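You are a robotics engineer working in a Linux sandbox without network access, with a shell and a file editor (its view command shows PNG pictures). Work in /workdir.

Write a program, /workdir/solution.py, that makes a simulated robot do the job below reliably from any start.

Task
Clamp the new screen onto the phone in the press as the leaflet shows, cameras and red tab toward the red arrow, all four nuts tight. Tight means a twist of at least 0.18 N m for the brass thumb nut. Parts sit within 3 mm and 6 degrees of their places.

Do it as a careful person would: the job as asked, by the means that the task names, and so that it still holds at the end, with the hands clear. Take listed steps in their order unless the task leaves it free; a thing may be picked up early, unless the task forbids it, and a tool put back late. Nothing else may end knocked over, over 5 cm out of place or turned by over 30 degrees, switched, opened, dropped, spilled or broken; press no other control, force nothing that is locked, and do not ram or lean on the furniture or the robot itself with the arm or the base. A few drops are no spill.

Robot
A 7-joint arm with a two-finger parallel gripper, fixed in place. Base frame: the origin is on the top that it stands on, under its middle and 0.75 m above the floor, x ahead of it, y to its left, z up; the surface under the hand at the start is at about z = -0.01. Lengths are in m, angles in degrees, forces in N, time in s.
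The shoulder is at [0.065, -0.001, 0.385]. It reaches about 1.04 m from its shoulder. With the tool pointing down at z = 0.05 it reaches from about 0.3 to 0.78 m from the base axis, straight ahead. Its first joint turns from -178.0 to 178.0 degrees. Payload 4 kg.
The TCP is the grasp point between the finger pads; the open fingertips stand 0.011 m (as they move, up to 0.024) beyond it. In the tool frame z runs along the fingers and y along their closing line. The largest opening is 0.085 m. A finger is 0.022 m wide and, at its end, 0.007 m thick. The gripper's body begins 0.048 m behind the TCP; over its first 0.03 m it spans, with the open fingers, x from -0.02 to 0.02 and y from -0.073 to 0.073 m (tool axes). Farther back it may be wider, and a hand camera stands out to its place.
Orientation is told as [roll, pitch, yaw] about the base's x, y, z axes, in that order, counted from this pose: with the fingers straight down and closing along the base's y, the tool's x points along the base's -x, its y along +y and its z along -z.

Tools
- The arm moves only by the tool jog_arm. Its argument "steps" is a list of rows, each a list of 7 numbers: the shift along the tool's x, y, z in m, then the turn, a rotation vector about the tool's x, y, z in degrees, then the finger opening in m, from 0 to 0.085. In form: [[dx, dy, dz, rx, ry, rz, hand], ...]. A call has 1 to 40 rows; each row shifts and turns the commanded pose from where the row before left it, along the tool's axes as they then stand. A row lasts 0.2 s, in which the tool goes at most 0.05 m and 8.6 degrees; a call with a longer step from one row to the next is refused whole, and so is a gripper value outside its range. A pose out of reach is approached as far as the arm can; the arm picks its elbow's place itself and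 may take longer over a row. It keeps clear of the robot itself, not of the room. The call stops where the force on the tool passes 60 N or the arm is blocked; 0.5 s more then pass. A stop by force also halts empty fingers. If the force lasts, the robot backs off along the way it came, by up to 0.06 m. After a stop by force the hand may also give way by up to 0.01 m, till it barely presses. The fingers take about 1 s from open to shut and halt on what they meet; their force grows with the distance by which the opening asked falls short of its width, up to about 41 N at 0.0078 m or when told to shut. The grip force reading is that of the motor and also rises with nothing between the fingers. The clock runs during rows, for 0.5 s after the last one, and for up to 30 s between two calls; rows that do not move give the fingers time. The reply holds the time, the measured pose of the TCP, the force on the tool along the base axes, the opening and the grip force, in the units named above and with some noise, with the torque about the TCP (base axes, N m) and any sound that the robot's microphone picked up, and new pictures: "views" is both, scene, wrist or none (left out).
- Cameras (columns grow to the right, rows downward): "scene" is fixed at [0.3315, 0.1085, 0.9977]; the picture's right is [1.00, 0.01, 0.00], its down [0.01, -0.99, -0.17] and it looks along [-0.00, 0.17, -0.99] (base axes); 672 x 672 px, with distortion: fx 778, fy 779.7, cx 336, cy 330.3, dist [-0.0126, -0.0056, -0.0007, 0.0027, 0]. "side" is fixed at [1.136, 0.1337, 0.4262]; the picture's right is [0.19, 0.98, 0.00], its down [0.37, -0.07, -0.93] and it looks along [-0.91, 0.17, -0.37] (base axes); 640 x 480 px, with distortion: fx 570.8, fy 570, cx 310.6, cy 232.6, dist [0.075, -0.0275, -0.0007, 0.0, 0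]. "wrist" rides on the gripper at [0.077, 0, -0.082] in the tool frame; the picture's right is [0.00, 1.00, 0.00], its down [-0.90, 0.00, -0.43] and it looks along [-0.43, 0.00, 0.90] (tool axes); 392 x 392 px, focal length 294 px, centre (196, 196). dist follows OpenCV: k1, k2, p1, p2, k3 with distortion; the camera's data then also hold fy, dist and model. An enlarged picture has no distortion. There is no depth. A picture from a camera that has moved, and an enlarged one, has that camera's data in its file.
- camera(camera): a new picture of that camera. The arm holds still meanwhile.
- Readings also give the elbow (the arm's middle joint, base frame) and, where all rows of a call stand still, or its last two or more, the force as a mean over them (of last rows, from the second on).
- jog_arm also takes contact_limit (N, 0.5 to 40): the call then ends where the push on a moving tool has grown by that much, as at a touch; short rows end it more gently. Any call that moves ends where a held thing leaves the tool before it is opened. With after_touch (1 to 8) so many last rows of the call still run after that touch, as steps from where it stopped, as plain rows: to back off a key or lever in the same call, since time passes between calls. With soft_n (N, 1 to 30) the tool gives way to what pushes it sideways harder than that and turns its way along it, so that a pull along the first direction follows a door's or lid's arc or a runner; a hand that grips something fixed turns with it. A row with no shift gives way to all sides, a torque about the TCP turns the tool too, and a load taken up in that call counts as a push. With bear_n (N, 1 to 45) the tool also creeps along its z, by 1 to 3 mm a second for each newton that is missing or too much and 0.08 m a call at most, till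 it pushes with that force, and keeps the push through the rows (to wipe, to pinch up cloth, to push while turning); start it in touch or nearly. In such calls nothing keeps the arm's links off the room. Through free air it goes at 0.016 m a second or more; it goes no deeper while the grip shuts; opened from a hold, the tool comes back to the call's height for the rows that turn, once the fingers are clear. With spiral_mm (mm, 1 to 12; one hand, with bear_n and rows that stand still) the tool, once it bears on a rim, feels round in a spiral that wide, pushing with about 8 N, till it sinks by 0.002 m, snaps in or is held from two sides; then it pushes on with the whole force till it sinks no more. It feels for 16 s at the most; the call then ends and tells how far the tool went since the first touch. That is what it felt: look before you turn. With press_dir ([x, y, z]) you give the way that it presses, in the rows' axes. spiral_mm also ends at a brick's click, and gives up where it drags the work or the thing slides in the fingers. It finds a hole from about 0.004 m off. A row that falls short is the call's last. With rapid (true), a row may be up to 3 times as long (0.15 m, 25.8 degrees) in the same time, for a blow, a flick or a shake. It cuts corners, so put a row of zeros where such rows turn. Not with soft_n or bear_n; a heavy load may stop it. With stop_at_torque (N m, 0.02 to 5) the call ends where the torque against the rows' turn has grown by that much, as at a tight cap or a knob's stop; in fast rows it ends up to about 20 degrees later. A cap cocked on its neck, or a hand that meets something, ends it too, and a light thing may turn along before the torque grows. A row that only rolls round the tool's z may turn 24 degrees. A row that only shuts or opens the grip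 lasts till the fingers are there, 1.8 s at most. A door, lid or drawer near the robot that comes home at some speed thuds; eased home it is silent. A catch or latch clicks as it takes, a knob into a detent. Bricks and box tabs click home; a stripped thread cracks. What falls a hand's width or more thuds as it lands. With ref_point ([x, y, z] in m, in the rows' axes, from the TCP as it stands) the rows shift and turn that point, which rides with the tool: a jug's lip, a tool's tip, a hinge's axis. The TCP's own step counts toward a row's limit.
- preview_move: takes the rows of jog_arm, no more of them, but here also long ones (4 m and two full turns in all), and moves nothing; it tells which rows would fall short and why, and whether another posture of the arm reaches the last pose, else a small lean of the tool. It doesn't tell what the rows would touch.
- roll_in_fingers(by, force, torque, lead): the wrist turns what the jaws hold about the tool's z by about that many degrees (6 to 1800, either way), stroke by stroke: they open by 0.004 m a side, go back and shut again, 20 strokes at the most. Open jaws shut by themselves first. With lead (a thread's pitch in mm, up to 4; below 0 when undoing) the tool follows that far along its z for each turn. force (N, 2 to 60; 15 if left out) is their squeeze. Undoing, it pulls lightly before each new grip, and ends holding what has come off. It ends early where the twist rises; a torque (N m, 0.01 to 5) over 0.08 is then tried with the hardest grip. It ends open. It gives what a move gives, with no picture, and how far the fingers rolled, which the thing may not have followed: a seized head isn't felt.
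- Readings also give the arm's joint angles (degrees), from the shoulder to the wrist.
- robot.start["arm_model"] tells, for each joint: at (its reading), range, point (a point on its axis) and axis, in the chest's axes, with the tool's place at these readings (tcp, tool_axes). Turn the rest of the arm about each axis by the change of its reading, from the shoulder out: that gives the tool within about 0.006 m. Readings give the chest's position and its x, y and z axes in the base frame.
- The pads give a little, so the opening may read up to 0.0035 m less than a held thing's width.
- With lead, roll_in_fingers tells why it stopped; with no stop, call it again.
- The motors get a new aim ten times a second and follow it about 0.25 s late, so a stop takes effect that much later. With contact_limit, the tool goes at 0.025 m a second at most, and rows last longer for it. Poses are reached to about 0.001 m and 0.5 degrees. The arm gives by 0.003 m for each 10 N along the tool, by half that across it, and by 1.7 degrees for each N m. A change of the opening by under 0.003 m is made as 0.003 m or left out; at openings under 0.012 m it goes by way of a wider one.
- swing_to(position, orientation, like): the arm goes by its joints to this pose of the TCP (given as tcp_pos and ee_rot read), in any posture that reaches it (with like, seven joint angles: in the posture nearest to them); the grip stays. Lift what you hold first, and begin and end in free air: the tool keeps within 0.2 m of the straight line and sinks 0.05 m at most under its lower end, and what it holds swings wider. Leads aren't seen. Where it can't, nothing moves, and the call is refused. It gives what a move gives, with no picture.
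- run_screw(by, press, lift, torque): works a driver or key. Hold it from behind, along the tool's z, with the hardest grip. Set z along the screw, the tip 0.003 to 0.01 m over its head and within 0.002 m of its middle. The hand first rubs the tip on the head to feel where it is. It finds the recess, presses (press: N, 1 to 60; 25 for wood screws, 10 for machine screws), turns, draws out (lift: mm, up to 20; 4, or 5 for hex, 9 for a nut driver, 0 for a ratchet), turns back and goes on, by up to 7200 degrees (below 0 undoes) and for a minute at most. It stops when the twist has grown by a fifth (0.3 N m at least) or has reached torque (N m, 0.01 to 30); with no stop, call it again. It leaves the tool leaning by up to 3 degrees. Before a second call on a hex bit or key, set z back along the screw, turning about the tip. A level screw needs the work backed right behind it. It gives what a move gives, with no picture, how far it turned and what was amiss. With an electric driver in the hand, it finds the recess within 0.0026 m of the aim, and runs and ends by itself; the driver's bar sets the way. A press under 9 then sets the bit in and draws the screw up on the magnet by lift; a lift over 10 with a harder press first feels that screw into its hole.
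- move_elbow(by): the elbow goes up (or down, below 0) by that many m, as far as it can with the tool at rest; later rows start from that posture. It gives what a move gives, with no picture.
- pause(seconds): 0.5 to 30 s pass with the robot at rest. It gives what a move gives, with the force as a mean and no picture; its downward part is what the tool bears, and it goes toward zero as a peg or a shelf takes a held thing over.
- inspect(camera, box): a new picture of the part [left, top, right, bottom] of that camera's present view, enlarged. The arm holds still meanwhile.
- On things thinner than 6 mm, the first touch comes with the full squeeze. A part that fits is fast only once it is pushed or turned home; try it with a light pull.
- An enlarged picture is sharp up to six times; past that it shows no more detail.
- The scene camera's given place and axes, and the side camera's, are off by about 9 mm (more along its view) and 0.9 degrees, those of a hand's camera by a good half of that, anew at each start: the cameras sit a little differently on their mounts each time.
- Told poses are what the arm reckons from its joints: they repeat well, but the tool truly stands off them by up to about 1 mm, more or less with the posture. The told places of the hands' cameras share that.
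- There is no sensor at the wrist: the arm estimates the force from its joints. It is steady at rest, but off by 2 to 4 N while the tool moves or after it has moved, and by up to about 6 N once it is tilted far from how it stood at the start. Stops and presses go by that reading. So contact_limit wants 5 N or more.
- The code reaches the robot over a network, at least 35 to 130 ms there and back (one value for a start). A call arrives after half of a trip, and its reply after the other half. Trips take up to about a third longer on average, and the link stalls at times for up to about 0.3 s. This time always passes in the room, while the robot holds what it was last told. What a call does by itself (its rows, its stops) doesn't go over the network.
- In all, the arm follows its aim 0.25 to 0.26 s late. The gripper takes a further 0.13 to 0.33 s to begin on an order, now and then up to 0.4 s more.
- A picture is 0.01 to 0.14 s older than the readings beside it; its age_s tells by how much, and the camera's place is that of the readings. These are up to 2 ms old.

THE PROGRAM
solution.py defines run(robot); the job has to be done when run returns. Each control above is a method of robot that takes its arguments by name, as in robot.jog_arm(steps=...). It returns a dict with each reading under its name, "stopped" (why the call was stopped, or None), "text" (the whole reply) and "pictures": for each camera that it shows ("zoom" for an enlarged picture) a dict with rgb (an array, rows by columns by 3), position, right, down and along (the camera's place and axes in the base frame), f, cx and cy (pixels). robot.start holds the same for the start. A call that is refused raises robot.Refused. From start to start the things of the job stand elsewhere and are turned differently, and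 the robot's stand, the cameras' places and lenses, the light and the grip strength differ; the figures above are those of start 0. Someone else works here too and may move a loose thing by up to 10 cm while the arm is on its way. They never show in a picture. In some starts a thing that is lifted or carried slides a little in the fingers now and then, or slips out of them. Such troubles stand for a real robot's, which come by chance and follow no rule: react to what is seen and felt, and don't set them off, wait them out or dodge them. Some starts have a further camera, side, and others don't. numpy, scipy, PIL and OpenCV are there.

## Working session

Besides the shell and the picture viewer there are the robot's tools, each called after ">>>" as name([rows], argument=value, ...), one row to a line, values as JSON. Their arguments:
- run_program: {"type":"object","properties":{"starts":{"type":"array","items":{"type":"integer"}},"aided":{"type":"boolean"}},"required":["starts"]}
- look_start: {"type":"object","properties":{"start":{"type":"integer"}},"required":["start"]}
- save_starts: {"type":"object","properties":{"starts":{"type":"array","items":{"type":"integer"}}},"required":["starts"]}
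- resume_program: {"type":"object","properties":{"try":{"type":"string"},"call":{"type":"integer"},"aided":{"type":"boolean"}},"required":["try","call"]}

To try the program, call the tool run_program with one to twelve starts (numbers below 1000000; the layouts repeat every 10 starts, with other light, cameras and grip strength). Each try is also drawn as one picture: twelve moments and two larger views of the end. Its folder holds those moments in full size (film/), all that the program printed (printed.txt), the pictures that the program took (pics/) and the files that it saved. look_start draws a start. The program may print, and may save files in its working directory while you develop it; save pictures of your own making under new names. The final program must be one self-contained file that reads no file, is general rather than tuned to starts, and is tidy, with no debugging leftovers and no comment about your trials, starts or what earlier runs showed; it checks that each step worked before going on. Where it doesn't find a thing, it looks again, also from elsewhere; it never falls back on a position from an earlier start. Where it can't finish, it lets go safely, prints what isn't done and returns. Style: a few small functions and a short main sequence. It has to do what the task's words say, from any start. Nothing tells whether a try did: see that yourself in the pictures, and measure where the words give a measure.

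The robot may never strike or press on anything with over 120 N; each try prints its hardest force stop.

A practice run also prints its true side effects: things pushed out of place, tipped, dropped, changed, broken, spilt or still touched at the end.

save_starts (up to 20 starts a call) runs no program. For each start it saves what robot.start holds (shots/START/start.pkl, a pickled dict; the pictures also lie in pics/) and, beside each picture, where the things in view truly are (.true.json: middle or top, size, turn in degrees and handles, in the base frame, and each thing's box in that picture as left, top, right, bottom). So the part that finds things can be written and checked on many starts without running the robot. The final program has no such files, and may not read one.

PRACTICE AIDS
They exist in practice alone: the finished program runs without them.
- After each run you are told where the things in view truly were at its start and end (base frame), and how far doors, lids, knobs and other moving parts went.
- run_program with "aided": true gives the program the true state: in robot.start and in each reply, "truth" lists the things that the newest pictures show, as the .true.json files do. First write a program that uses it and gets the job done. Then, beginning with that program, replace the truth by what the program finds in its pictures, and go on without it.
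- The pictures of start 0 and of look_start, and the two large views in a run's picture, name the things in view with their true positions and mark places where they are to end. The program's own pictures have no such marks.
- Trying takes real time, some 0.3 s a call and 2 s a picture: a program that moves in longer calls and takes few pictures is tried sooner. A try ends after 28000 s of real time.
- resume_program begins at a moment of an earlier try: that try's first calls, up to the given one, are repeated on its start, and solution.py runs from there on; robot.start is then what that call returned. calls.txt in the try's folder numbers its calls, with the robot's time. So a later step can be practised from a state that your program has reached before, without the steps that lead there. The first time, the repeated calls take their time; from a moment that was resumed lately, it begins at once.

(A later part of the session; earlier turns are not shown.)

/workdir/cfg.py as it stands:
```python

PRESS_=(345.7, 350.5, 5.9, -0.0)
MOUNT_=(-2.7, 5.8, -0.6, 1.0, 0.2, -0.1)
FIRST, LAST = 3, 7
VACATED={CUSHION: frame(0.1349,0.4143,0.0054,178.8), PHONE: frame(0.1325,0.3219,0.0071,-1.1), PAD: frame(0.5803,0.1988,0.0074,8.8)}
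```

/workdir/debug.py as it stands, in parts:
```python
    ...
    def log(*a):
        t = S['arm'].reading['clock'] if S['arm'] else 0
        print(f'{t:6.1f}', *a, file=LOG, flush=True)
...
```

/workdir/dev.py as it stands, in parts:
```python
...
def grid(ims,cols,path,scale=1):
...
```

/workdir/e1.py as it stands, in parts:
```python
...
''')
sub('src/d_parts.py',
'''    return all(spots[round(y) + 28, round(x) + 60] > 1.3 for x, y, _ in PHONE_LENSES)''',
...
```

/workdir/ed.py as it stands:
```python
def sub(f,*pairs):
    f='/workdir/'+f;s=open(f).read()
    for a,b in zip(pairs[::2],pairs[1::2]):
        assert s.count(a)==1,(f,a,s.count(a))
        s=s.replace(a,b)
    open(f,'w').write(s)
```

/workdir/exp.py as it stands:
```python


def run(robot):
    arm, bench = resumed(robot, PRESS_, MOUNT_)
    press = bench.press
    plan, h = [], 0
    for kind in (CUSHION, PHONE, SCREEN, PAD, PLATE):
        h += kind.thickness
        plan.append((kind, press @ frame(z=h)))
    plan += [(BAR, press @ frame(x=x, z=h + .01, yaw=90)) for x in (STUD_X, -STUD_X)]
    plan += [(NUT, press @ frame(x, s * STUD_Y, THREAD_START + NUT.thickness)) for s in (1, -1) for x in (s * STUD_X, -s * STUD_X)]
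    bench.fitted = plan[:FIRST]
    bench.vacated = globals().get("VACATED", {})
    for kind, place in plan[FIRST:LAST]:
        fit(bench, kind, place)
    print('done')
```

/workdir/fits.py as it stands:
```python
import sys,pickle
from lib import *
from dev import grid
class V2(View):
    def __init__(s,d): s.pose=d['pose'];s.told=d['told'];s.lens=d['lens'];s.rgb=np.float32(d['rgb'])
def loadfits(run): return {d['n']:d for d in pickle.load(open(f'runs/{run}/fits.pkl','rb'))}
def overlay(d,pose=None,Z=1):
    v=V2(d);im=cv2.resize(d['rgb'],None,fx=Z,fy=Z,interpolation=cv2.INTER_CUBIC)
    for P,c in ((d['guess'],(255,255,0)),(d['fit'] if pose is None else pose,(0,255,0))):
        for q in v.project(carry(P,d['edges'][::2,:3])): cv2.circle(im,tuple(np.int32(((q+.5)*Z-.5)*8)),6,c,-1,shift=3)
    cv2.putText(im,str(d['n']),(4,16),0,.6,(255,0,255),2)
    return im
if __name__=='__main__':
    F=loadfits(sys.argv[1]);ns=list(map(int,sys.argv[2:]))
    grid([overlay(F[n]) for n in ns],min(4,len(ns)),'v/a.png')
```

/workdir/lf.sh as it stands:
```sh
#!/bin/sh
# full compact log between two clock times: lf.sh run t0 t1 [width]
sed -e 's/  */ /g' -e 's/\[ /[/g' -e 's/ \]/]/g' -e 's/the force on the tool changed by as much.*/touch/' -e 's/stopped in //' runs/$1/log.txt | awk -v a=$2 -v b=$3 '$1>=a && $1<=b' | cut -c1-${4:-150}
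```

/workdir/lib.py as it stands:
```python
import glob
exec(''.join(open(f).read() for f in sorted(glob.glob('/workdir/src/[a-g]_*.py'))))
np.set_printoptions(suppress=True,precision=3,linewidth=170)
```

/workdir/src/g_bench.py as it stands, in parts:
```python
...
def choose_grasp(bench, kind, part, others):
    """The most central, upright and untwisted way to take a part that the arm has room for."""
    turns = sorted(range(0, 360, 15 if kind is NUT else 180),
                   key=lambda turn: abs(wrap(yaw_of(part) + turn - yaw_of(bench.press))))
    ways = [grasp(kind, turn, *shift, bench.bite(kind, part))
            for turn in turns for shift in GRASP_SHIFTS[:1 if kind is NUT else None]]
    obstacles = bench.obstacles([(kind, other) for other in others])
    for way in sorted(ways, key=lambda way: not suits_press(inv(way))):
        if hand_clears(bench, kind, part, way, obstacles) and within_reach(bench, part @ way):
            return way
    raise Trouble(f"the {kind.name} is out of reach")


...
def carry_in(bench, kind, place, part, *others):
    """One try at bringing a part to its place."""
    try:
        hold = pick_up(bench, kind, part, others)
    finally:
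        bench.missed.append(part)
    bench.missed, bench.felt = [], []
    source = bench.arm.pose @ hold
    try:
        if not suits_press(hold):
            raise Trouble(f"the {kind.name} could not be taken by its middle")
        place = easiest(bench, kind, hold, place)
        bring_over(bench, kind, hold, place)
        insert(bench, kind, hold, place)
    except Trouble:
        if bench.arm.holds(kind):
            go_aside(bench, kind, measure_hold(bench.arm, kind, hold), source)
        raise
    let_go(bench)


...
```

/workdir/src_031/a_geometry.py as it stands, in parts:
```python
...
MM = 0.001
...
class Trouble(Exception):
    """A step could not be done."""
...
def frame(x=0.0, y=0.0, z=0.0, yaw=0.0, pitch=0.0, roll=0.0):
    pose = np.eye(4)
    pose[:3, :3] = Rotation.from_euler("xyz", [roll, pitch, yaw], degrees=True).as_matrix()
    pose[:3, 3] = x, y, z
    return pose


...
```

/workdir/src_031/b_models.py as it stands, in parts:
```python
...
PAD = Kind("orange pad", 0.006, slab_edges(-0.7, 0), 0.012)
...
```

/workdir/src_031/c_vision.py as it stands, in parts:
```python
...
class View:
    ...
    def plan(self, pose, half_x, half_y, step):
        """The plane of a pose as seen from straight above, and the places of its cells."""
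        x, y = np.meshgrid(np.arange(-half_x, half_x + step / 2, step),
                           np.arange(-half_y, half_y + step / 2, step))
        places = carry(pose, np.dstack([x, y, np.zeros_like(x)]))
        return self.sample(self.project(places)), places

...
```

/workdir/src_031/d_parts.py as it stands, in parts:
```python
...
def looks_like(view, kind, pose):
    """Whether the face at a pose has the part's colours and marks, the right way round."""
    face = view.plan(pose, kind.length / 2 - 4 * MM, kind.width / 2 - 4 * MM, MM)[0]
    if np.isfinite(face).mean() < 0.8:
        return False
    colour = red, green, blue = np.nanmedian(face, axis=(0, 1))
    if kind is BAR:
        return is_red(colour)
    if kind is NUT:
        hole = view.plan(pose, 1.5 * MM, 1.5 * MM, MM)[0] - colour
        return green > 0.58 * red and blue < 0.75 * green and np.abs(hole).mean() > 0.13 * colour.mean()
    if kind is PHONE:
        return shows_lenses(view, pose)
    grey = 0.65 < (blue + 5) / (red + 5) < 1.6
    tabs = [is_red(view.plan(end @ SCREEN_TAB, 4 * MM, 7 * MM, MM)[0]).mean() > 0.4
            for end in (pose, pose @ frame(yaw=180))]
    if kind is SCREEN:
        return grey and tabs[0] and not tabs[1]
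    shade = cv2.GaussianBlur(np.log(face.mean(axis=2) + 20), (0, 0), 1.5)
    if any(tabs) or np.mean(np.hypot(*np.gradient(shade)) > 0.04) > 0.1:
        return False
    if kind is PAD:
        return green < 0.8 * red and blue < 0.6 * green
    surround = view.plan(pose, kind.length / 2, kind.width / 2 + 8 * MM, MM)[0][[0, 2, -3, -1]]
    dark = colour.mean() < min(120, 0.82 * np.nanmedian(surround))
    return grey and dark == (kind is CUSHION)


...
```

>>> resume_program(try="031_start40", call=187)

```text
start 40: the program crashed; ended at 1231 s after 159 calls; force stops 0; side effects: none; picture: runs/038_start40/film.png
truly, at the start (base frame, m): black rubber cushion middle [0.134, 0.414, 0.003], turned -1.0 degrees; screenless phone middle [0.132, 0.322, 0.004], turned -1.0 degrees; new screen middle [0.13, 0.234, 0.002], turned -1.0 degrees; orange silicone pad middle [0.58, 0.198, 0.003], turned 9.0 degrees; pressure plate middle [0.566, 0.285, 0.005], turned 9.0 degrees; red clamp bar middle [0.553, 0.364, 0.005], turned 9.0 degrees; red clamp bar middle [0.545, 0.418, 0.005], turned 9.0 degrees; brass thumb nut middle [0.263, 0.461, -0.002], turned 42.0 degrees; brass thumb nut middle [0.419, 0.463, -0.002], turned -123.0 degrees; brass thumb nut middle [0.359, 0.181, -0.002], turned -174.0 degrees; brass thumb nut middle [0.318, 0.24, -0.002], turned -26.0 degrees; grey phone mat middle [0.132, 0.324, -0.005], turned -1.0 degrees; grey press parts mat middle [0.563, 0.301, -0.005], turned 9.0 degrees; screen press leaflet middle [0.327, 0.619, 0.123], turned 2.0 degrees
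truly, at the end (base frame, m): black rubber cushion middle [0.345, 0.35, 0.009], turned 0.0 degrees; screenless phone middle [0.345, 0.351, 0.015], turned 0.0 degrees; new screen middle [0.344, 0.351, 0.02], turned 0.0 degrees; orange silicone pad middle [0.504, 0.309, 0.011], turned 15.0 degrees; pressure plate middle [0.566, 0.285, 0.005], turned 9.0 degrees; red clamp bar middle [0.558, 0.355, 0.006], turned 16.0 degrees; red clamp bar middle [0.545, 0.418, 0.005], turned 9.0 degrees; brass thumb nut middle [0.263, 0.461, -0.002], turned 42.0 degrees; brass thumb nut middle [0.419, 0.463, -0.002], turned -123.0 degrees; brass thumb nut middle [0.359, 0.181, -0.002], turned -174.0 degrees; brass thumb nut middle [0.318, 0.24, -0.002], turned -26.0 degrees; grey phone mat middle [0.132, 0.324, -0.005], turned -1.0 degrees; screen press leaflet middle [0.327, 0.619, 0.123], turned 2.0 degrees
truly, parts that move: teal mailer left inner wall turns from 90 (shut) to 0 (open) degrees: 0 at the start, 0 to 0 on the way, 0 at the end
Traceback (most recent call last):
  File "solution.py", line 1166, in run
    try: real(robot)
         ~~~~^^^^^^^
  File "solution.py", line 1110, in run
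    fit(bench, kind, place)
    ~~~^^^^^^^^^^^^^^^^^^^^
  File "solution.py", line 972, in fit
    parts = [astray] if known else search(bench, kind, fallen=attempt > 0)
                                   ~~~~~~^^^^^^^^^^^^^^^^^^^^^^^^^^^^^^^^^
  File "solution.py", line 1129, in g
    try: r = f(*a, **k)
             ~^^^^^^^^^
  File "solution.py", line 743, in search
    raise Lost(f"no loose {kind.name} was found")
<run_path>.Lost: no loose orange pad was found
```

```bash
cd /workdir && ./lf.sh 038_start40 190 2000 150 | grep -v -E "fit .*share|mv \(.*True|!! pick_up|NOT IN|HOLD|grip" | head -50
```

```text
 322.6 FOUND orange pad (266.4,234.9,26.8 y179.90 t38.07)
 362.1 !! carry_in the orange pad is not where it was seen
 496.2 FOUND orange pad (498.9,317.3,14.1 y2.58 t20.31)
 540.8 mv L (497.4,322.8,20.4 y2.47 t23.32) False [-0.8 -1.4 -18.2] [0.6 -0. -0.2] [48 67 3 66 16 60 -54] [-0.9 -1. 3.5] 0.0688 row 3: touch
 540.8 !! carry_in the fingers met something on the way to the orange pad
 544.5 FOUND orange pad (499.4,317.4,15.3 y2.62 t21.44)
 586.7 mv L (416.0,329.6,41.7 y2.58 t22.99) False [8. 0.9 -0.5] [0.1 0.1 0.6] [54 62 4 80 15 54 -61] [3. -0.4 0.5] 0.0684 row 11: touch
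 586.7 !! ROOM
 590.0 mv L (457.8,320.0,16.5 y2.58 t22.99) False [-0.3 -0.8 -5.4] [0.1 0.1 -0.7] [51 66 4 75 16 54 -58] [-0.1 0.3 3.6] 0.0684 row 5: touch
 593.0 !! carry_in the fingers missed the orange pad
 598.0 FOUND orange pad (506.3,309.1,15.0 y23.00 t28.90)
 632.0 no reach (542.3,334.7,26.5 y17.35 t34.70) -31
 632.0 !! ROOM
 637.3 mv L (548.4,333.1,20.6 y17.35 t34.70) False [-1.5 -0. -15.7] [0.3 0.1 -0.3] [48 83 4 33 19 87 -32] [0.4 -0.8 3.2] 0.0677 row 4: touch
 637.3 !! carry_in the fingers met something on the way to the orange pad
 641.4 FOUND orange pad (504.9,309.2,16.2 y14.97 t28.20)
 677.1 !! carry_in the orange pad is out of reach
 682.8 FOUND orange pad (504.8,308.7,15.7 y14.97 t28.14)
 718.5 !! carry_in the orange pad is out of reach
1200.8 !! search no loose orange pad was found
1200.8 END
```

```bash
cd /workdir && diff -r src_031 src | head -150; ./lf.sh 038_start40 300 545 130 | grep -E "fit .*share 0\.[7-9]|FOUND|!!" | tail -22
```

```text
diff -r src_031/e_arm.py src/e_arm.py
124a125,128
>     def release(self):
>         if self.opening == 0:
>             self.grip(min(0.085, self.reading["width"] + 0.01))
> 
diff -r src_031/g_bench.py src/g_bench.py
24c24
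<         self.vacated = []                       # kind and pose of each part as it lay on its rails
---
>         self.vacated = {}                       # for each kind, the pose in which it first lay on its rails
35c35,41
<         return abs(pose[2, 3] - self.laid_out_height(kind)) < 4 * MM and tilt_of(pose) < 3
---
>         return abs(pose[2, 3] - self.laid_out_height(kind)) < 7 * MM and tilt_of(pose) < 5
> 
>     def bite(self, kind, pose):
>         """How deep to take a part: one that lies on other things by its own sides only, deeper after a miss."""
>         if pose[2, 3] < self.laid_out_height(kind) + 3 * MM:
>             return kind.bite
>         return min(kind.bite, max(kind.thickness, 6 * MM) + (2.5 * self.misses_at(pose) - 0.5) * MM)
93,98c99,105
<         lies = (FALLEN_TILTS, FALLEN_LIFTS) if fallen or turn else ()
<         rough = locate(arm.view(), kind, at_height(spot, bench.laid_out_height(kind)), 0.2, *lies)
<         exact = [look_closely(arm, kind, pose) for pose in rough if bench.is_loose(kind, pose, margin=0.02)]
<         found = [pose for pose in exact if bench.is_loose(kind, pose) and bench.misses_at(pose) < 4]
<         if found:
<             return sorted(found, key=lambda pose: (bench.misses_at(pose), apart(pose, bench.press)))
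---
>         view, centre = arm.view(), at_height(spot, bench.laid_out_height(kind))
>         for lies in [(), (FALLEN_TILTS, FALLEN_LIFTS)][:2 if fallen or turn else 1]:
>             exact = [look_closely(arm, kind, pose) for pose in locate(view, kind, centre, 0.2, *lies)
>                      if bench.is_loose(kind, pose, margin=0.02)]
>             found = [pose for pose in exact if bench.is_loose(kind, pose) and bench.misses_at(pose) < 5]
>             if found:
>                 return sorted(found, key=lambda pose: (bench.misses_at(pose), apart(pose, bench.press)))
102c109
< def grasp(kind, turn=0, offset=0, lean=0):
---
> def grasp(kind, turn=0, offset=0, lean=0, bite=None):
104c111
<     depth = kind.bite - 0.011 * np.sin(np.radians(abs(lean)))
---
>     depth = (bite or kind.bite) - 0.011 * np.sin(np.radians(abs(lean)))
114,115c121,123
< def hand_clears(bench, kind, tool, obstacles):
<     """Whether the open hand can be lowered to a pose past the obstacles and the leaflet."""
---
> def hand_clears(bench, kind, part, way, obstacles):
>     """Whether the open hand can be lowered round a part past the obstacles and the leaflet."""
>     tool = part @ way
120c128
<     touched = ((height > kind.bite - least_bite) & (beyond > -4 * MM)
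---
>     touched = ((carry(inv(part), obstacles)[:, 2] > -least_bite) & (height > 0) & (beyond > -4 * MM)
135c143,144
<     ways = [grasp(kind, turn, *shift) for turn in turns for shift in GRASP_SHIFTS[:1 if kind is NUT else None]]
---
>     ways = [grasp(kind, turn, *shift, bench.bite(kind, part))
>             for turn in turns for shift in GRASP_SHIFTS[:1 if kind is NUT else None]]
138c147
<         if hand_clears(bench, kind, part @ way, obstacles) and within_reach(bench, part @ way):
---
>         if hand_clears(bench, kind, part, way, obstacles) and within_reach(bench, part @ way):
144a154,155
>     if bench.is_laid_out(kind, part):
>         part = at_height(levelled(part), bench.laid_out_height(kind))
157a169,176
> def make_room(bench, kind, part, way):
>     """Run the open fingers gently in from a part's end, which pushes back a neighbour that lies too close."""
>     arm, lift = bench.arm, bench.bite(kind, part) - 6 * MM
>     path = [part @ frame(x=np.sign(way[0, 3]) * x, z=lift + z) @ way for x, z in ((0.04, 0.025), (0.04, 0), (-0.005, 0))]
>     if arm.reaches(*path) and not all(arm.lower(tool, force=11) for tool in path):
>         arm.rise(path[0][2, 3])
> 
> 
165,166c184,186
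<         if short > kind.bite - 1.5 * MM:
<             bench.felt.append(box_corners(arm.pose @ frame(z=fingertip_lead(arm.opening)), 0, arm.opening / 2))
---
>         if short > bench.bite(kind, part) - 1.5 * MM:
>             tips = arm.pose @ frame(z=fingertip_lead(arm.opening))
>             bench.felt += [box_corners(tips, along, arm.opening / 2) for along in (0, 0.022)]
177a198,199
>     if bench.felt and abs(way[0, 3]) > 0.035:
>         make_room(bench, kind, part, way)
183c205
<         bench.vacated.append((kind, part))
---
>         bench.vacated.setdefault(kind, part)
194,195c216,217
< def let_go(bench, kind):
<     bench.arm.grip(kind.width + 0.009)
---
> def let_go(bench):
>     bench.arm.release()
203c225
<     let_go(bench, kind)
---
>     let_go(bench)
209c231
<              for other, pose in reversed(bench.vacated) if other.width == kind.width for turn in (0, 180))
---
>              for other, pose in reversed(bench.vacated.items()) if other.width == kind.width for turn in (0, 180))
277,278c299,302
<     bench.missed.append(part)
<     hold = pick_up(bench, kind, part, others)
---
>     try:
>         hold = pick_up(bench, kind, part, others)
>     finally:
>         bench.missed.append(part)
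291c315
<     let_go(bench, kind)
---
>     let_go(bench)
403c427
<         arm.grip(min(0.085, arm.reading["width"] + 0.01))
---
>         arm.release()
 544.5 fit 110 (498.4,317.1,6.5 y2.01 t14.05) d [-6.2 0.6 11.7] [-13.3 -22.6 -3.7] share 0.71
 544.5 fit 111 (499.5,317.4,13.3 y2.71 t20.02) d [4.7 1.2 17.4] [-19.5 -4.6 2.] share 0.82
 544.5 fit 112 (499.7,317.6,15.0 y2.74 t21.01) d [0.7 1.1 6.1] [-20.5 -4.6 -1.1] share 0.82
 544.5 fit 113 (499.5,317.4,13.4 y2.71 t20.06) d [4.1 0.9 17.5] [-19.6 -4.1 -1.] share 0.82
 544.5 fit 114 (499.9,317.6,16.1 y2.79 t21.67) d [-0.5 -0.6 1.2] [4. -5.8 0.6] share 0.83
 544.5 fit 115 (499.9,317.6,16.0 y2.78 t21.63) d [0.2 -0.8 1.] [3.8 -3.4 -4.9] share 0.83
 544.5 fit 118 (498.9,318.6,10.4 y2.68 t24.40) d [0.9 -3.2 8.] [0.7 -1. -4.1] share 0.76
 544.5 fit 119 (499.7,317.5,14.8 y2.73 t20.90) d [1.3 1.2 5.9] [-20.3 -5.1 1.9] share 0.82
 544.5 fit 122 (499.7,317.6,15.0 y2.74 t21.00) d [0. -1.1 6.1] [-20.6 -4.1 -4.1] share 0.82
 544.5 fit 124 (498.4,317.1,7.0 y2.04 t14.22) d [-2.3 0.4 11.8] [-13.3 -9.6 -5.1] share 0.71
 544.5 fit 126 (499.6,317.5,14.3 y2.70 t20.59) d [-2.7 1. 5.8] [-19.9 -17.2 -3.4] share 0.82
 544.5 fit 128 (499.6,317.5,14.2 y2.69 t20.48) d [-2. 1.2 5.9] [-20.1 -17.7 -0.4] share 0.83
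 544.5 fit 134 (508.1,318.8,30.3 y2.60 t26.47) d [1.5 -0.5 2.5] [-1.4 -1.2 -1.] share 0.76
 544.5 fit 136 (499.5,317.4,13.4 y2.71 t20.06) d [3.4 0.6 17.5] [-19.7 -3.6 -4.] share 0.82
 544.5 fit 145 (498.4,317.1,6.5 y2.00 t14.06) d [-6.8 2.4 11.4] [-12.5 -22.2 -6.6] share 0.71
 544.5 fit 146 (499.8,317.6,15.8 y2.76 t21.47) d [-0.6 -2.8 0.7] [3.8 -2.1 -7.7] share 0.81
 544.5 fit 149 (498.9,318.6,10.2 y-177.32 t24.33) d [-0.7 2.3 8.2] [-0.9 4.8 4.1] share 0.76
 544.5 fit 152 (499.9,317.6,16.6 y2.81 t21.89) d [-3.4 2.7 -10.2] [3.6 -3.6 -5.] share 0.84
 544.5 fit 158 (499.7,317.5,14.8 y2.71 t20.83) d [-3.4 -1.1 6.2] [-19.9 -16.8 -6.4] share 0.83
 544.5 fit 160 (499.9,317.6,16.5 y2.80 t21.85) d [-4. 2.8 -10.3] [3.5 -2.4 -7.8] share 0.84
 544.5 fit 165 (499.4,317.4,15.3 y2.62 t21.44) d [-0.7 0.2 -1.2] [0.3 0.7 0.1] share 0.98
 544.5 FOUND orange pad (499.4,317.4,15.3 y2.62 t21.44)
```

View /workdir/runs/038_start40/film.png

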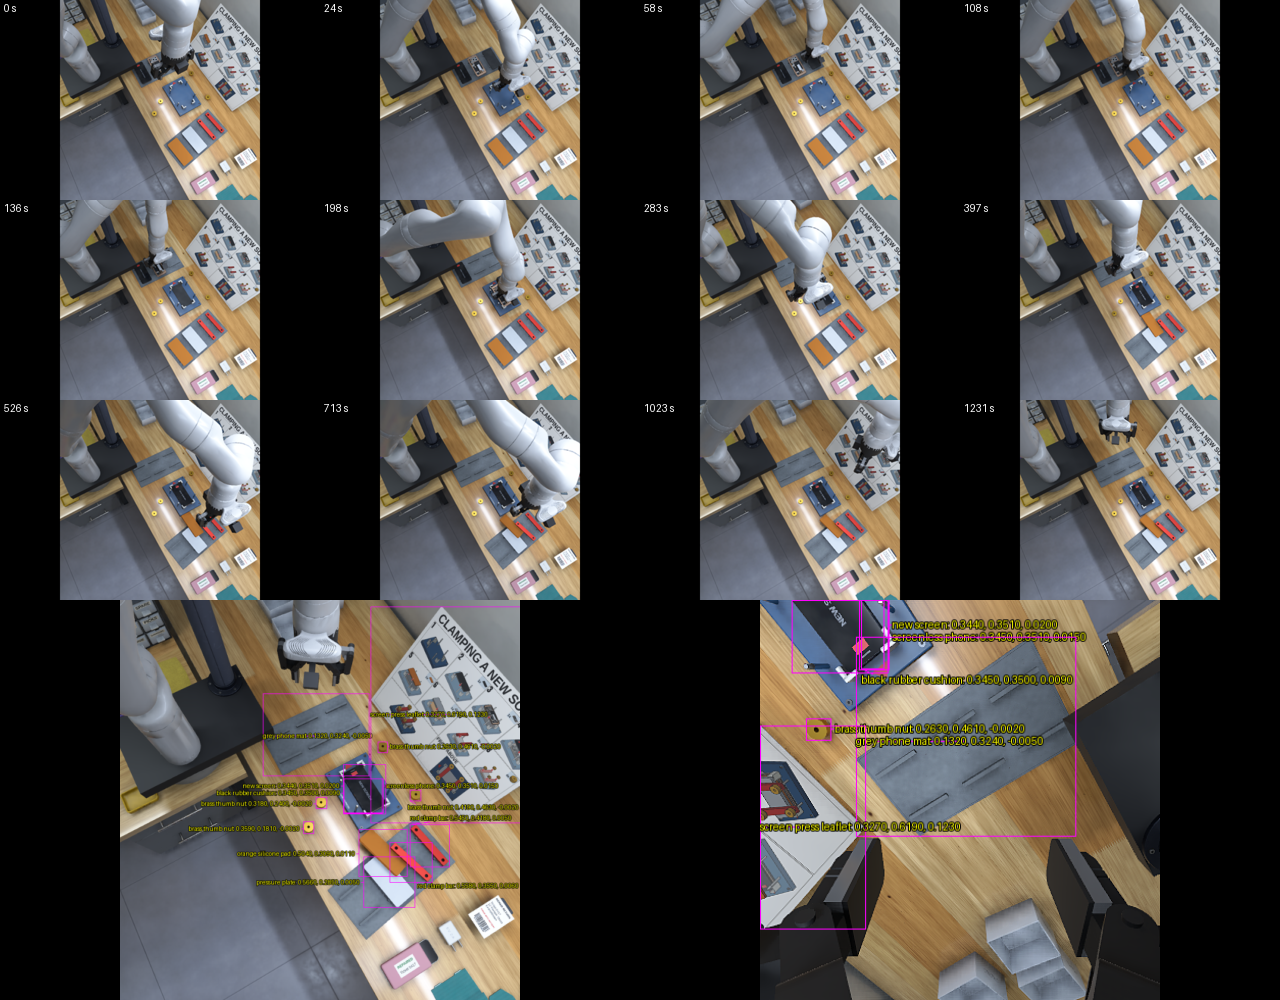

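```bash
cd /workdir && python3 - <<'E'
from ed import sub
sub('src/g_bench.py',
'''    raise Trouble(f"the {kind.name} is out of reach")''','''    bench.felt = []
    raise Trouble(f"the {kind.name} is out of reach")''')
E
grep PICKED runs/031_start41/log.txt | cut -c1-80; grep PICKED runs/031_start43/log.txt | head -8 | cut -c1-80
python3 - <<'E'
import re,subprocess
def vac(run,tmax):
    K={'black cushion':'CUSHION','phone':'PHONE','new screen':'SCREEN','orange pad':'PAD','pressure plate':'PLATE','clamp bar':'BAR'};V={}
    for m in re.finditer(r'([\d.]+) PICKED (.*?) \((.*?),(.*?),(.*?) y(.*?) ',open(f'runs/{run}/log.txt').read()):
        if m[2] in K and float(m[1])<tmax: V.setdefault(K[m[2]],f'frame({float(m[3])/1e3:.4f},{float(m[4])/1e3:.4f},{float(m[5])/1e3:.4f},{m[6]})')
    V.pop('SCREEN',0)
    return 'VACATED={'+', '.join(f'{k}: {v}' for k,v in V.items())+'}'
open('vac.py','w').write('''import re,sys
def vac(run,tmax):
    K={'black cushion':'CUSHION','phone':'PHONE','orange pad':'PAD','pressure plate':'PLATE','clamp bar':'BAR'};V={}
    for m in re.finditer(r'([\\d.]+) PICKED (.*?) \\((.*?),(.*?),(.*?) y(.*?) ',open(f'runs/{run}/log.txt').read()):
        if m[2] in K and float(m[1])<tmax: V.setdefault(K[m[2]],f'frame({float(m[3])/1e3:.4f},{float(m[4])/1e3:.4f},{float(m[5])/1e3:.4f},{m[6]})')
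    return 'VACATED={'+', '.join(f'{k}: {v}' for k,v in V.items())+'}'
print(vac(sys.argv[1],float(sys.argv[2])))
''')
E
cat > rs.sh <<'E'
#!/bin/sh
# rs.sh RUN TIME FIRST LAST : build a resume program and show the calls near TIME
cd /workdir; ./cfg.sh $1; echo "FIRST, LAST = $3, $4" >> cfg.py; python3 vac.py $1 $2 >> cfg.py
./build.sh resume.py cfg.py exp.py debug.py; awk -v t=$2 '$2>=t-0.2 && $2<t+4' runs/$1/calls.txt
E
chmod +x rs.sh; ./rs.sh 031_start41 238.4 3 5
```

```text
  55.9 PICKED black cushion (316.5,-90.5,15.2 y-39.40 t0.40) hold [-0.2 -0.   7.
 100.8 PICKED black cushion (315.6,-91.7,15.4 y-40.20 t0.22) hold [-0.5 -0.   7.
 129.8 PICKED phone (258.0,-161.4,17.0 y-39.40 t0.10) hold [ 0.2 -0.   6.5] [0. 
 152.6 PICKED new screen (215.5,-244.1,33.2 y-39.40 t0.00) hold [ 0.1 -0.   9.5]
 197.5 PICKED new screen (240.8,-231.3,12.4 y-40.30 t6.10) hold [ 0.6 -0.  17.1]
 233.9 PICKED orange pad (479.0,-536.7,16.3 y-40.20 t0.20) hold [ 0.  -0.   7.5]
  58.7 PICKED black cushion (300.5,-109.6,15.1 y-40.00 t0.00) hold [-0.1 -0.   7
  82.9 PICKED phone (241.5,-179.3,16.7 y-39.90 t0.22) hold [-0.8 -0.   6.5] [0. 
 129.3 PICKED phone (240.9,-178.3,16.6 y-39.80 t0.10) hold [-0.4 -0.   6.5] [0. 
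 160.2 PICKED new screen (192.0,-254.3,33.4 y-40.20 t0.10) hold [ 0.1 -0.   9.5]
 215.8 PICKED new screen (344.7,-197.5,30.7 y-47.60 t17.53) hold [-0.5 -0.   9.5
 255.6 PICKED orange pad (472.2,-492.3,15.0 y132.30 t0.22) hold [-0.9 -0.   7.5]
 305.3 PICKED orange pad (441.7,-299.5,42.8 y-45.60 t6.40) hold [11.7 -0.   7.5]
 378.6 PICKED orange pad (472.6,-490.1,16.1 y132.20 t0.22) hold [-0.3 -0.   7.5]
1171 solution.py
150 238.4 s jog_arm
151 239.1 s jog_arm
152 240.3 s jog_arm
153 241.3 s jog_arm
154 241.3 s inspect
```

>>> resume_program(try="031_start41", call=152)

```text
start 41: the program ran to its end; ended at 453 s after 103 calls; force stops 0; side effects: none; picture: runs/039_start41/film.png
truly, at the start (base frame, m): black rubber cushion middle [0.317, -0.09, 0.013], turned -39.0 degrees; screenless phone middle [0.259, -0.161, 0.014], turned -39.0 degrees; new screen middle [0.203, -0.229, 0.012], turned -39.0 degrees; orange silicone pad middle [0.48, -0.536, 0.013], turned -40.0 degrees; pressure plate middle [0.537, -0.469, 0.015], turned -40.0 degrees; red clamp bar middle [0.588, -0.408, 0.015], turned -40.0 degrees; red clamp bar middle [0.623, -0.366, 0.015], turned -40.0 degrees; brass thumb nut middle [0.33, -0.383, 0.008], turned 164.0 degrees; brass thumb nut middle [0.262, -0.35, 0.008], turned 159.0 degrees; brass thumb nut middle [0.462, -0.157, 0.008], turned 95.0 degrees; brass thumb nut middle [0.544, -0.242, 0.008], turned 113.0 degrees; grey phone mat middle [0.26, -0.16, 0.005], turned -39.0 degrees; yellow scrap dish middle [-0.125, -0.45, 0.018], turned 45.0 degrees
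truly, at the end (base frame, m): black rubber cushion middle [0.421, -0.279, 0.019], turned -45.0 degrees; screenless phone middle [0.421, -0.28, 0.024], turned -45.0 degrees; new screen middle [0.421, -0.279, 0.029], turned -45.0 degrees; orange silicone pad middle [0.421, -0.279, 0.034], turned -45.0 degrees; pressure plate middle [0.421, -0.28, 0.042], turned -45.0 degrees; red clamp bar middle [0.588, -0.408, 0.015], turned -40.0 degrees; red clamp bar middle [0.623, -0.366, 0.015], turned -40.0 degrees; brass thumb nut middle [0.33, -0.383, 0.008], turned 164.0 degrees; brass thumb nut middle [0.262, -0.35, 0.008], turned 159.0 degrees; brass thumb nut middle [0.462, -0.157, 0.008], turned 95.0 degrees; brass thumb nut middle [0.544, -0.242, 0.008], turned 113.0 degrees; grey phone mat middle [0.26, -0.16, 0.005], turned -39.0 degrees; grey press parts mat middle [0.547, -0.457, 0.005], turned -40.0 degrees; screen press leaflet middle [0.607, -0.099, 0.133], turned -41.0 degrees; wall charger middle [0.699, -0.569, 0.011], turned -45.0 degrees; return label middle [0.766, -0.506, 0.053], turned -45.0 degrees
truly, parts that move: teal mailer left inner wall turns from 90 (shut) to 0 (open) degrees: 0 at the start, 0 to 0 on the way, 0 at the end
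done
```

```bash
cd /workdir && ./lf.sh 039_start41 190 2000 150 | grep -E "FOUND|PICKED|!! (carry|ASIDE|ROOM)|INPLACE" | head -20; ./rs.sh 031_start43 260.1 3 5
```

```text
 256.0 FOUND orange pad (148.2,-113.5,33.2 y-43.36 t12.89)
 288.3 !! carry_in the orange pad is not where it was seen
 351.8 FOUND orange pad (444.1,-305.0,44.5 y-44.53 t7.00)
 390.6 PICKED orange pad (444.1,-305.1,45.3 y-44.50 t7.11) hold [25. -0. 14.] [0. 0. 0.]
 396.1 !! ASIDE
 396.1 !! carry_in the orange pad could not be taken by its middle
 403.3 FOUND orange pad (479.7,-536.8,15.1 y-40.44 t0.00)
 414.4 PICKED orange pad (480.3,-536.8,15.7 y-40.40 t0.14) hold [-0.1 -0. 7.5] [0. 0. 0.]
 427.6 INPLACE orange pad [-0.1 -0.1 0.4] [0. 0. 0.2]
 430.1 FOUND pressure plate (535.3,-469.4,18.6 y-40.16 t0.00)
 439.6 PICKED pressure plate (535.4,-469.4,19.3 y-40.20 t0.10) hold [0.1 -0. 8.] [0. 0. 0.]
 452.6 INPLACE pressure plate [-0.1 -0.2 0.2] [0. 0. 0.1]
1171 solution.py
153 260.1 s jog_arm
154 261.4 s jog_arm
155 262.6 s jog_arm
156 263.6 s jog_arm
157 263.8 s inspect
```

>>> resume_program(try="031_start43", call=155)

```text
start 43: the program ran to its end; ended at 708 s after 227 calls; force stops 0; side effects: none; picture: runs/040_start43/film.png
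truly, at the start (base frame, m): black rubber cushion middle [0.301, -0.111, 0.013], turned -40.0 degrees; screenless phone middle [0.242, -0.181, 0.014], turned -40.0 degrees; new screen middle [0.185, -0.248, 0.012], turned -40.0 degrees; orange silicone pad middle [0.473, -0.494, 0.013], turned -48.0 degrees; pressure plate middle [0.538, -0.434, 0.015], turned -48.0 degrees; red clamp bar middle [0.597, -0.38, 0.015], turned -48.0 degrees; red clamp bar middle [0.637, -0.344, 0.015], turned -48.0 degrees; brass thumb nut middle [0.286, -0.311, 0.008], turned 119.0 degrees; brass thumb nut middle [0.534, -0.219, 0.008], turned -75.0 degrees; brass thumb nut middle [0.354, -0.374, 0.008], turned 108.0 degrees; brass thumb nut middle [0.267, -0.382, 0.008], turned -99.0 degrees; screen press leaflet middle [0.578, -0.066, 0.133], turned -43.0 degrees; grey phone mat middle [0.243, -0.179, 0.005], turned -40.0 degrees; grey press parts mat middle [0.549, -0.424, 0.005], turned -48.0 degrees
truly, at the end (base frame, m): black rubber cushion middle [0.421, -0.28, 0.019], turned -45.0 degrees; screenless phone middle [0.421, -0.279, 0.024], turned -45.0 degrees; new screen middle [0.421, -0.279, 0.029], turned -45.0 degrees; orange silicone pad middle [0.42, -0.279, 0.034], turned 135.0 degrees; pressure plate middle [0.421, -0.28, 0.043], turned -45.0 degrees; red clamp bar middle [0.597, -0.38, 0.015], turned -48.0 degrees; red clamp bar middle [0.637, -0.344, 0.015], turned -48.0 degrees; brass thumb nut middle [0.286, -0.311, 0.008], turned 119.0 degrees; brass thumb nut middle [0.534, -0.219, 0.008], turned -75.0 degrees; brass thumb nut middle [0.354, -0.374, 0.008], turned 108.0 degrees; brass thumb nut middle [0.267, -0.382, 0.008], turned -99.0 degrees; grey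 press parts mat middle [0.549, -0.424, 0.005], turned -48.0 degrees; grey phone mat middle [0.243, -0.179, 0.005], turned -40.0 degrees; screen press leaflet middle [0.578, -0.066, 0.133], turned -43.0 degrees; wall charger middle [0.699, -0.569, 0.011], turned -45.0 degrees; return label middle [0.766, -0.506, 0.053], turned -45.0 degrees
done
```

```bash
cd /workdir && ./lf.sh 040_start43 190 2000 150 | grep -E "FOUND|PICKED|!! (carry|ASIDE|ROOM)|INPLACE" | head -20
```

```text
 279.3 FOUND orange pad (146.0,-112.1,28.6 y-43.21 t11.43)
 315.4 !! carry_in the orange pad is not where it was seen
 351.5 FOUND orange pad (149.9,-121.9,43.4 y-43.90 t10.72)
 386.8 !! carry_in the orange pad is not where it was seen
 392.6 FOUND orange pad (153.5,-90.2,33.7 y-45.40 t22.80)
 448.6 !! carry_in the orange pad is not where it was seen
 457.8 FOUND orange pad (155.1,-88.4,33.3 y-45.31 t19.76)
 523.1 !! carry_in the orange pad is not where it was seen
 594.3 FOUND orange pad (442.2,-298.9,43.5 y-45.63 t6.70) (211.9,-229.5,126.3 y57.23 t28.59)
 634.2 PICKED orange pad (442.4,-298.6,44.5 y-45.50 t6.71) hold [11.8 -0. 14.] [0. 0. 0.]
 645.8 !! ASIDE
 645.8 !! carry_in the orange pad has shifted in the fingers
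 659.1 FOUND orange pad (471.8,-491.2,15.3 y132.54 t0.00)
 669.4 PICKED orange pad (471.1,-491.0,15.6 y132.70 t0.14) hold [-0.1 -0. 7.5] [0. -0. 180.]
 682.9 INPLACE orange pad [-0.7 -0.5 0.2] [0. 0. 0.1]
 685.6 FOUND pressure plate (537.0,-433.1,18.6 y132.30 t0.00)
 695.6 PICKED pressure plate (537.3,-432.8,19.5 y132.60 t0.20) hold [0.3 -0. 8.] [0. -0. 180.]
 707.7 INPLACE pressure plate [-0.5 -0.5 1.5] [0. 0. -0.]
```

```bash
cd /workdir && cat > t42.py <<'E'
from fits import *
import glob,re
def colour(d):
    face=V2(d).plan(d['fit'],.058,.025,MM)[0]
    if np.isfinite(face).mean()<.8: return None
    return np.nanmedian(face,axis=(0,1))
real=[];ph=[]
for r in sorted(glob.glob('runs/0[12349]*_start*')):
    run=r[5:]
    try: log=open(r+'/log.txt').read();F=loadfits(run)
    except Exception: continue
    P=[np.array(list(map(float,m)))*MM for m in re.findall(r'PICKED orange pad \((.*?),(.*?),(.*?) ',log)]
    B=[np.array(list(map(float,m)))*MM for m in re.findall(r'FOUND orange pad \((.*?),(.*?),(.*?) ',log)]
    B=[b for b in B if np.hypot(*b[:2])<.37]
    cs=[]
    for n,d in F.items():
        e=d['edges']
        if len(e)!=len(PAD.edges) or abs(e[0,2]+.0007)>1e-6 or e[0,5]!=0 or d['give'][0]!=5: continue
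        c=colour(d)
        if c is None: continue
        if any(np.linalg.norm(d['fit'][:3,3]-p)<.004 for p in P): cs.append([*c,c[1]/c[0],c[2]/c[1],c[2]/c[0]])
        elif any(np.linalg.norm(d['fit'][:3,3]-p)<.001 for p in B): ph.append((run,n,c,c[1]/c[0],c[2]/c[1]))
    if cs: real.append((run,np.max(cs,0)))
for run,c in sorted(real,key=lambda t:-t[1][5])[:10]: print(run,c)
print(len(real))
for p in ph: print(p)
E
python3 t42.py
```

```text
040_start43 [223.131 168.289  89.281   0.773   0.544   0.42 ]
029_start32 [223.125 155.859  75.859   0.699   0.487   0.34 ]
037_start46 [187.438 126.291  62.861   0.674   0.498   0.335]
031_start46 [174.234 116.807  58.117   0.67    0.498   0.334]
029_start39 [166.719 111.379  53.211   0.668   0.478   0.319]
017_start12 [198.652 135.59   63.09    0.683   0.465   0.318]
021_start16 [214.494 140.414  65.451   0.655   0.466   0.305]
016_start1 [179.445 115.824  54.5     0.645   0.471   0.304]
021_start19 [172.594 110.844  52.195   0.642   0.471   0.302]
031_start40 [195.594 126.537  58.188   0.647   0.46    0.297]
40
('038_start40', 24, array([149.793, 112.601,  66.688], dtype=float32), np.float32(0.7517081), np.float32(0.59224826))
('039_start41', 16, array([137.477, 101.438,  55.965], dtype=float32), np.float32(0.73785305), np.float32(0.5517175))
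('040_start43', 20, array([156.174, 120.305,  64.938], dtype=float32), np.float32(0.77032554), np.float32(0.5397753))
('040_start43', 29, array([143.625, 109.305,  57.344], dtype=float32), np.float32(0.76104224), np.float32(0.524623))
('040_start43', 36, array([163.562, 125.57 ,  66.812], dtype=float32), np.float32(0.7677207), np.float32(0.5320724))
('040_start43', 46, array([190.344, 146.828,  82.047], dtype=float32), np.float32(0.771384), np.float32(0.55879533))
('040_start43', 67, array([187.221, 144.487,  80.566], dtype=float32), np.float32(0.77174854), np.float32(0.557602))
```

```bash
cd /workdir && cat > t43.py <<'E'
from fits import *
import glob,re
def feats(d):
    v=V2(d);face=v.plan(d['fit'],.058,.025,MM)[0]
    if np.isfinite(face).mean()<.999: return None
    L=np.log(face.mean(2)+20)
    shade=cv2.GaussianBlur(L,(0,0),1.5)
    g=np.hypot(*np.gradient(shade))
    band=np.abs(cv2.GaussianBlur(L,(0,0),1.0)-cv2.GaussianBlur(L,(0,0),4))
    return np.array([np.mean(g>.04),np.median(g)*100,np.median(band)*100])
real=[];ph=[];ims=[]
for r in sorted(glob.glob('runs/0[12349]*_start*')):
    run=r[5:]
    try: log=open(r+'/log.txt').read();F=loadfits(run)
    except Exception: continue
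    P=[np.array(list(map(float,m)))*MM for m in re.findall(r'PICKED orange pad \((.*?),(.*?),(.*?) ',log)]
    B=[np.array(list(map(float,m)))*MM for m in re.findall(r'FOUND orange pad \((.*?),(.*?),(.*?) ',log)]
    B=[b for b in B if np.hypot(*b[:2])<.37]
    for n,d in F.items():
        e=d['edges']
        if len(e)!=len(PAD.edges) or abs(e[0,2]+.0007)>1e-6 or e[0,5]!=0 or d['give'][0]!=5: continue
        c=feats(d)
        if c is None: continue
        if any(np.linalg.norm(d['fit'][:3,3]-p)<.004 for p in P): real.append((run,n,d['lens'][0,0]>300,c))
        elif any(np.linalg.norm(d['fit'][:3,3]-p)<.001 for p in B): ph.append((run,n,d['lens'][0,0]>300,c));ims.append(overlay(d))
print(len(real),np.percentile([r[3] for r in real],[50,90,99,100],axis=0))
for r in sorted(real,key=lambda t:-t[3][2])[:5]: print(r)
for p in ph: print(p)
grid(ims[:4],4,'v/a.png')
E
python3 t43.py
```

```text
134 [[0.    0.269 0.437]
 [0.    0.677 0.631]
 [0.023 0.878 0.68 ]
 [0.05  0.883 0.688]]
('031_start43', 243, np.True_, array([0.   , 0.646, 0.688]))
('031_start43', 100, np.True_, array([0.   , 0.866, 0.683]))
('031_start43', 128, np.True_, array([0.05 , 0.653, 0.672]))
('031_start43', 152, np.True_, array([0.  , 0.67, 0.67]))
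('039_start41', 99, np.True_, array([0.   , 0.746, 0.663]))
('038_start40', 24, np.True_, array([0.06 , 0.751, 1.276]))
('039_start41', 16, np.True_, array([0.   , 1.058, 1.343]))
('040_start43', 20, np.True_, array([0.   , 1.036, 1.364]))
('040_start43', 29, np.False_, array([0.006, 1.024, 1.476]))
('040_start43', 36, np.True_, array([0.007, 0.974, 1.294]))
('040_start43', 46, np.True_, array([0.011, 0.73 , 1.23 ]))
('040_start43', 67, np.True_, array([0.008, 0.713, 1.226]))
```

View /workdir/v/a.png

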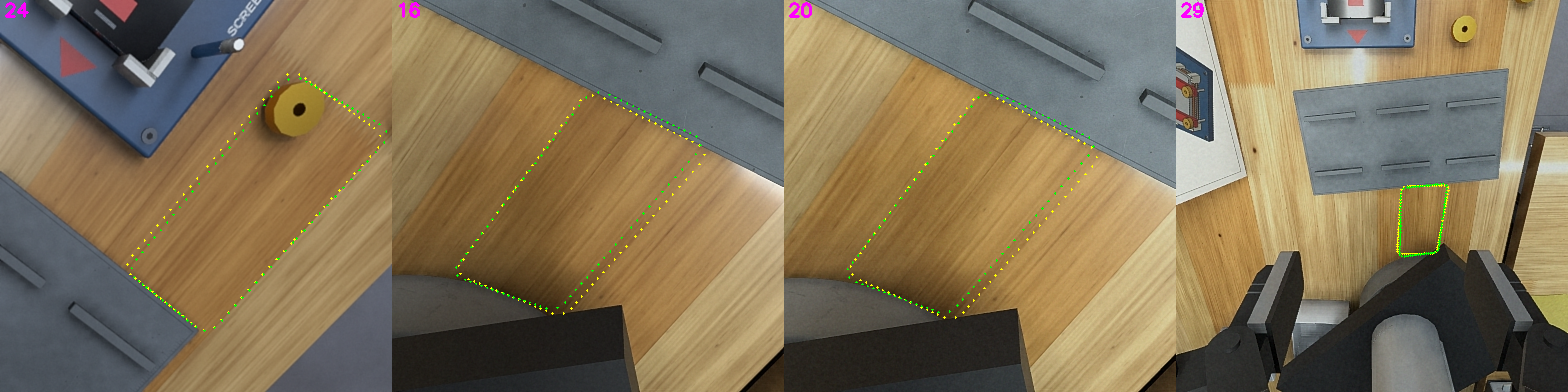

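```bash
cd /workdir && python3 - <<'E'
s=open('t43.py').read()
s=s.replace("return np.array([np.mean(g>.04),np.median(g)*100,np.median(band)*100])","""prof=shade.mean(1)
    a=np.median(np.abs(np.diff(cv2.blur(shade,(31,1)),2,axis=0)))*1000
    b=np.median(np.abs(np.diff(prof,2)))*1000
    return np.array([np.median(band)*100,b,a])""").replace("grid(ims[:4],4,'v/a.png')","")
open('t44.py','w').write(s)
E
python3 t44.py
```

```text
134 [[0.437 0.247 0.467]
 [0.631 0.616 0.793]
 [0.68  0.741 0.849]
 [0.688 0.776 0.959]]
('031_start43', 100, np.True_, array([0.683, 0.776, 0.959], dtype=float32))
('031_start43', 243, np.True_, array([0.688, 0.593, 0.853], dtype=float32))
('040_start43', 171, np.True_, array([0.643, 0.672, 0.842], dtype=float32))
('031_start40', 188, np.True_, array([0.625, 0.388, 0.84 ], dtype=float32))
('031_start43', 170, np.True_, array([0.655, 0.705, 0.822], dtype=float32))
('038_start40', 24, np.True_, array([1.276, 2.386, 3.179], dtype=float32))
('039_start41', 16, np.True_, array([1.343, 2.386, 3.519], dtype=float32))
('040_start43', 20, np.True_, array([1.364, 2.25 , 3.623], dtype=float32))
('040_start43', 29, np.False_, array([1.476, 2.381, 4.018], dtype=float32))
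('040_start43', 36, np.True_, array([1.294, 2.307, 3.396], dtype=float32))
('040_start43', 46, np.True_, array([1.23 , 1.621, 2.92 ], dtype=float32))
('040_start43', 67, np.True_, array([1.226, 1.498, 2.796], dtype=float32))
```

```bash
cd /workdir && python3 - <<'E'
from ed import sub
sub('src/d_parts.py',
'''        return green < 0.8 * red and blue < 0.6 * green
''','''        wood_grain = np.abs(np.diff(cv2.blur(shade, (31, 1)), 2, axis=0)) > 0.002
        return green < 0.8 * red and blue < 0.6 * green and wood_grain.mean() < 0.5
''')
E
cat > t45.py <<'E'
from fits import *
import glob,re
ok=tot=0
for r in sorted(glob.glob('runs/0[12349]*_start*')):
    run=r[5:]
    try: log=open(r+'/log.txt').read();F=loadfits(run)
    except Exception: continue
    P=[np.array(list(map(float,m)))*MM for m in re.findall(r'PICKED orange pad \((.*?),(.*?),(.*?) ',log)]
    B=[np.array(list(map(float,m)))*MM for m in re.findall(r'FOUND orange pad \((.*?),(.*?),(.*?) ',log)]
    B=[b for b in B if np.hypot(*b[:2])<.37]
    for n,d in F.items():
        e=d['edges']
        if len(e)!=len(PAD.edges) or abs(e[0,2]+.0007)>1e-6 or e[0,5]!=0 or d['give'][0]!=5: continue
        if any(np.linalg.norm(d['fit'][:3,3]-p)<.004 for p in P):
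            tot+=1;l=looks_like(V2(d),PAD,d['fit']);ok+=l
            if not l: print('real rejected',run,n)
        elif any(np.linalg.norm(d['fit'][:3,3]-p)<.001 for p in B): print('phantom',looks_like(V2(d),PAD,d['fit']))
print(ok,tot)
E
python3 t45.py; ./build.sh debug.py
```

```text
phantom False
phantom False
phantom False
phantom False
phantom False
phantom False
phantom False
135 135
1138 solution.py
```

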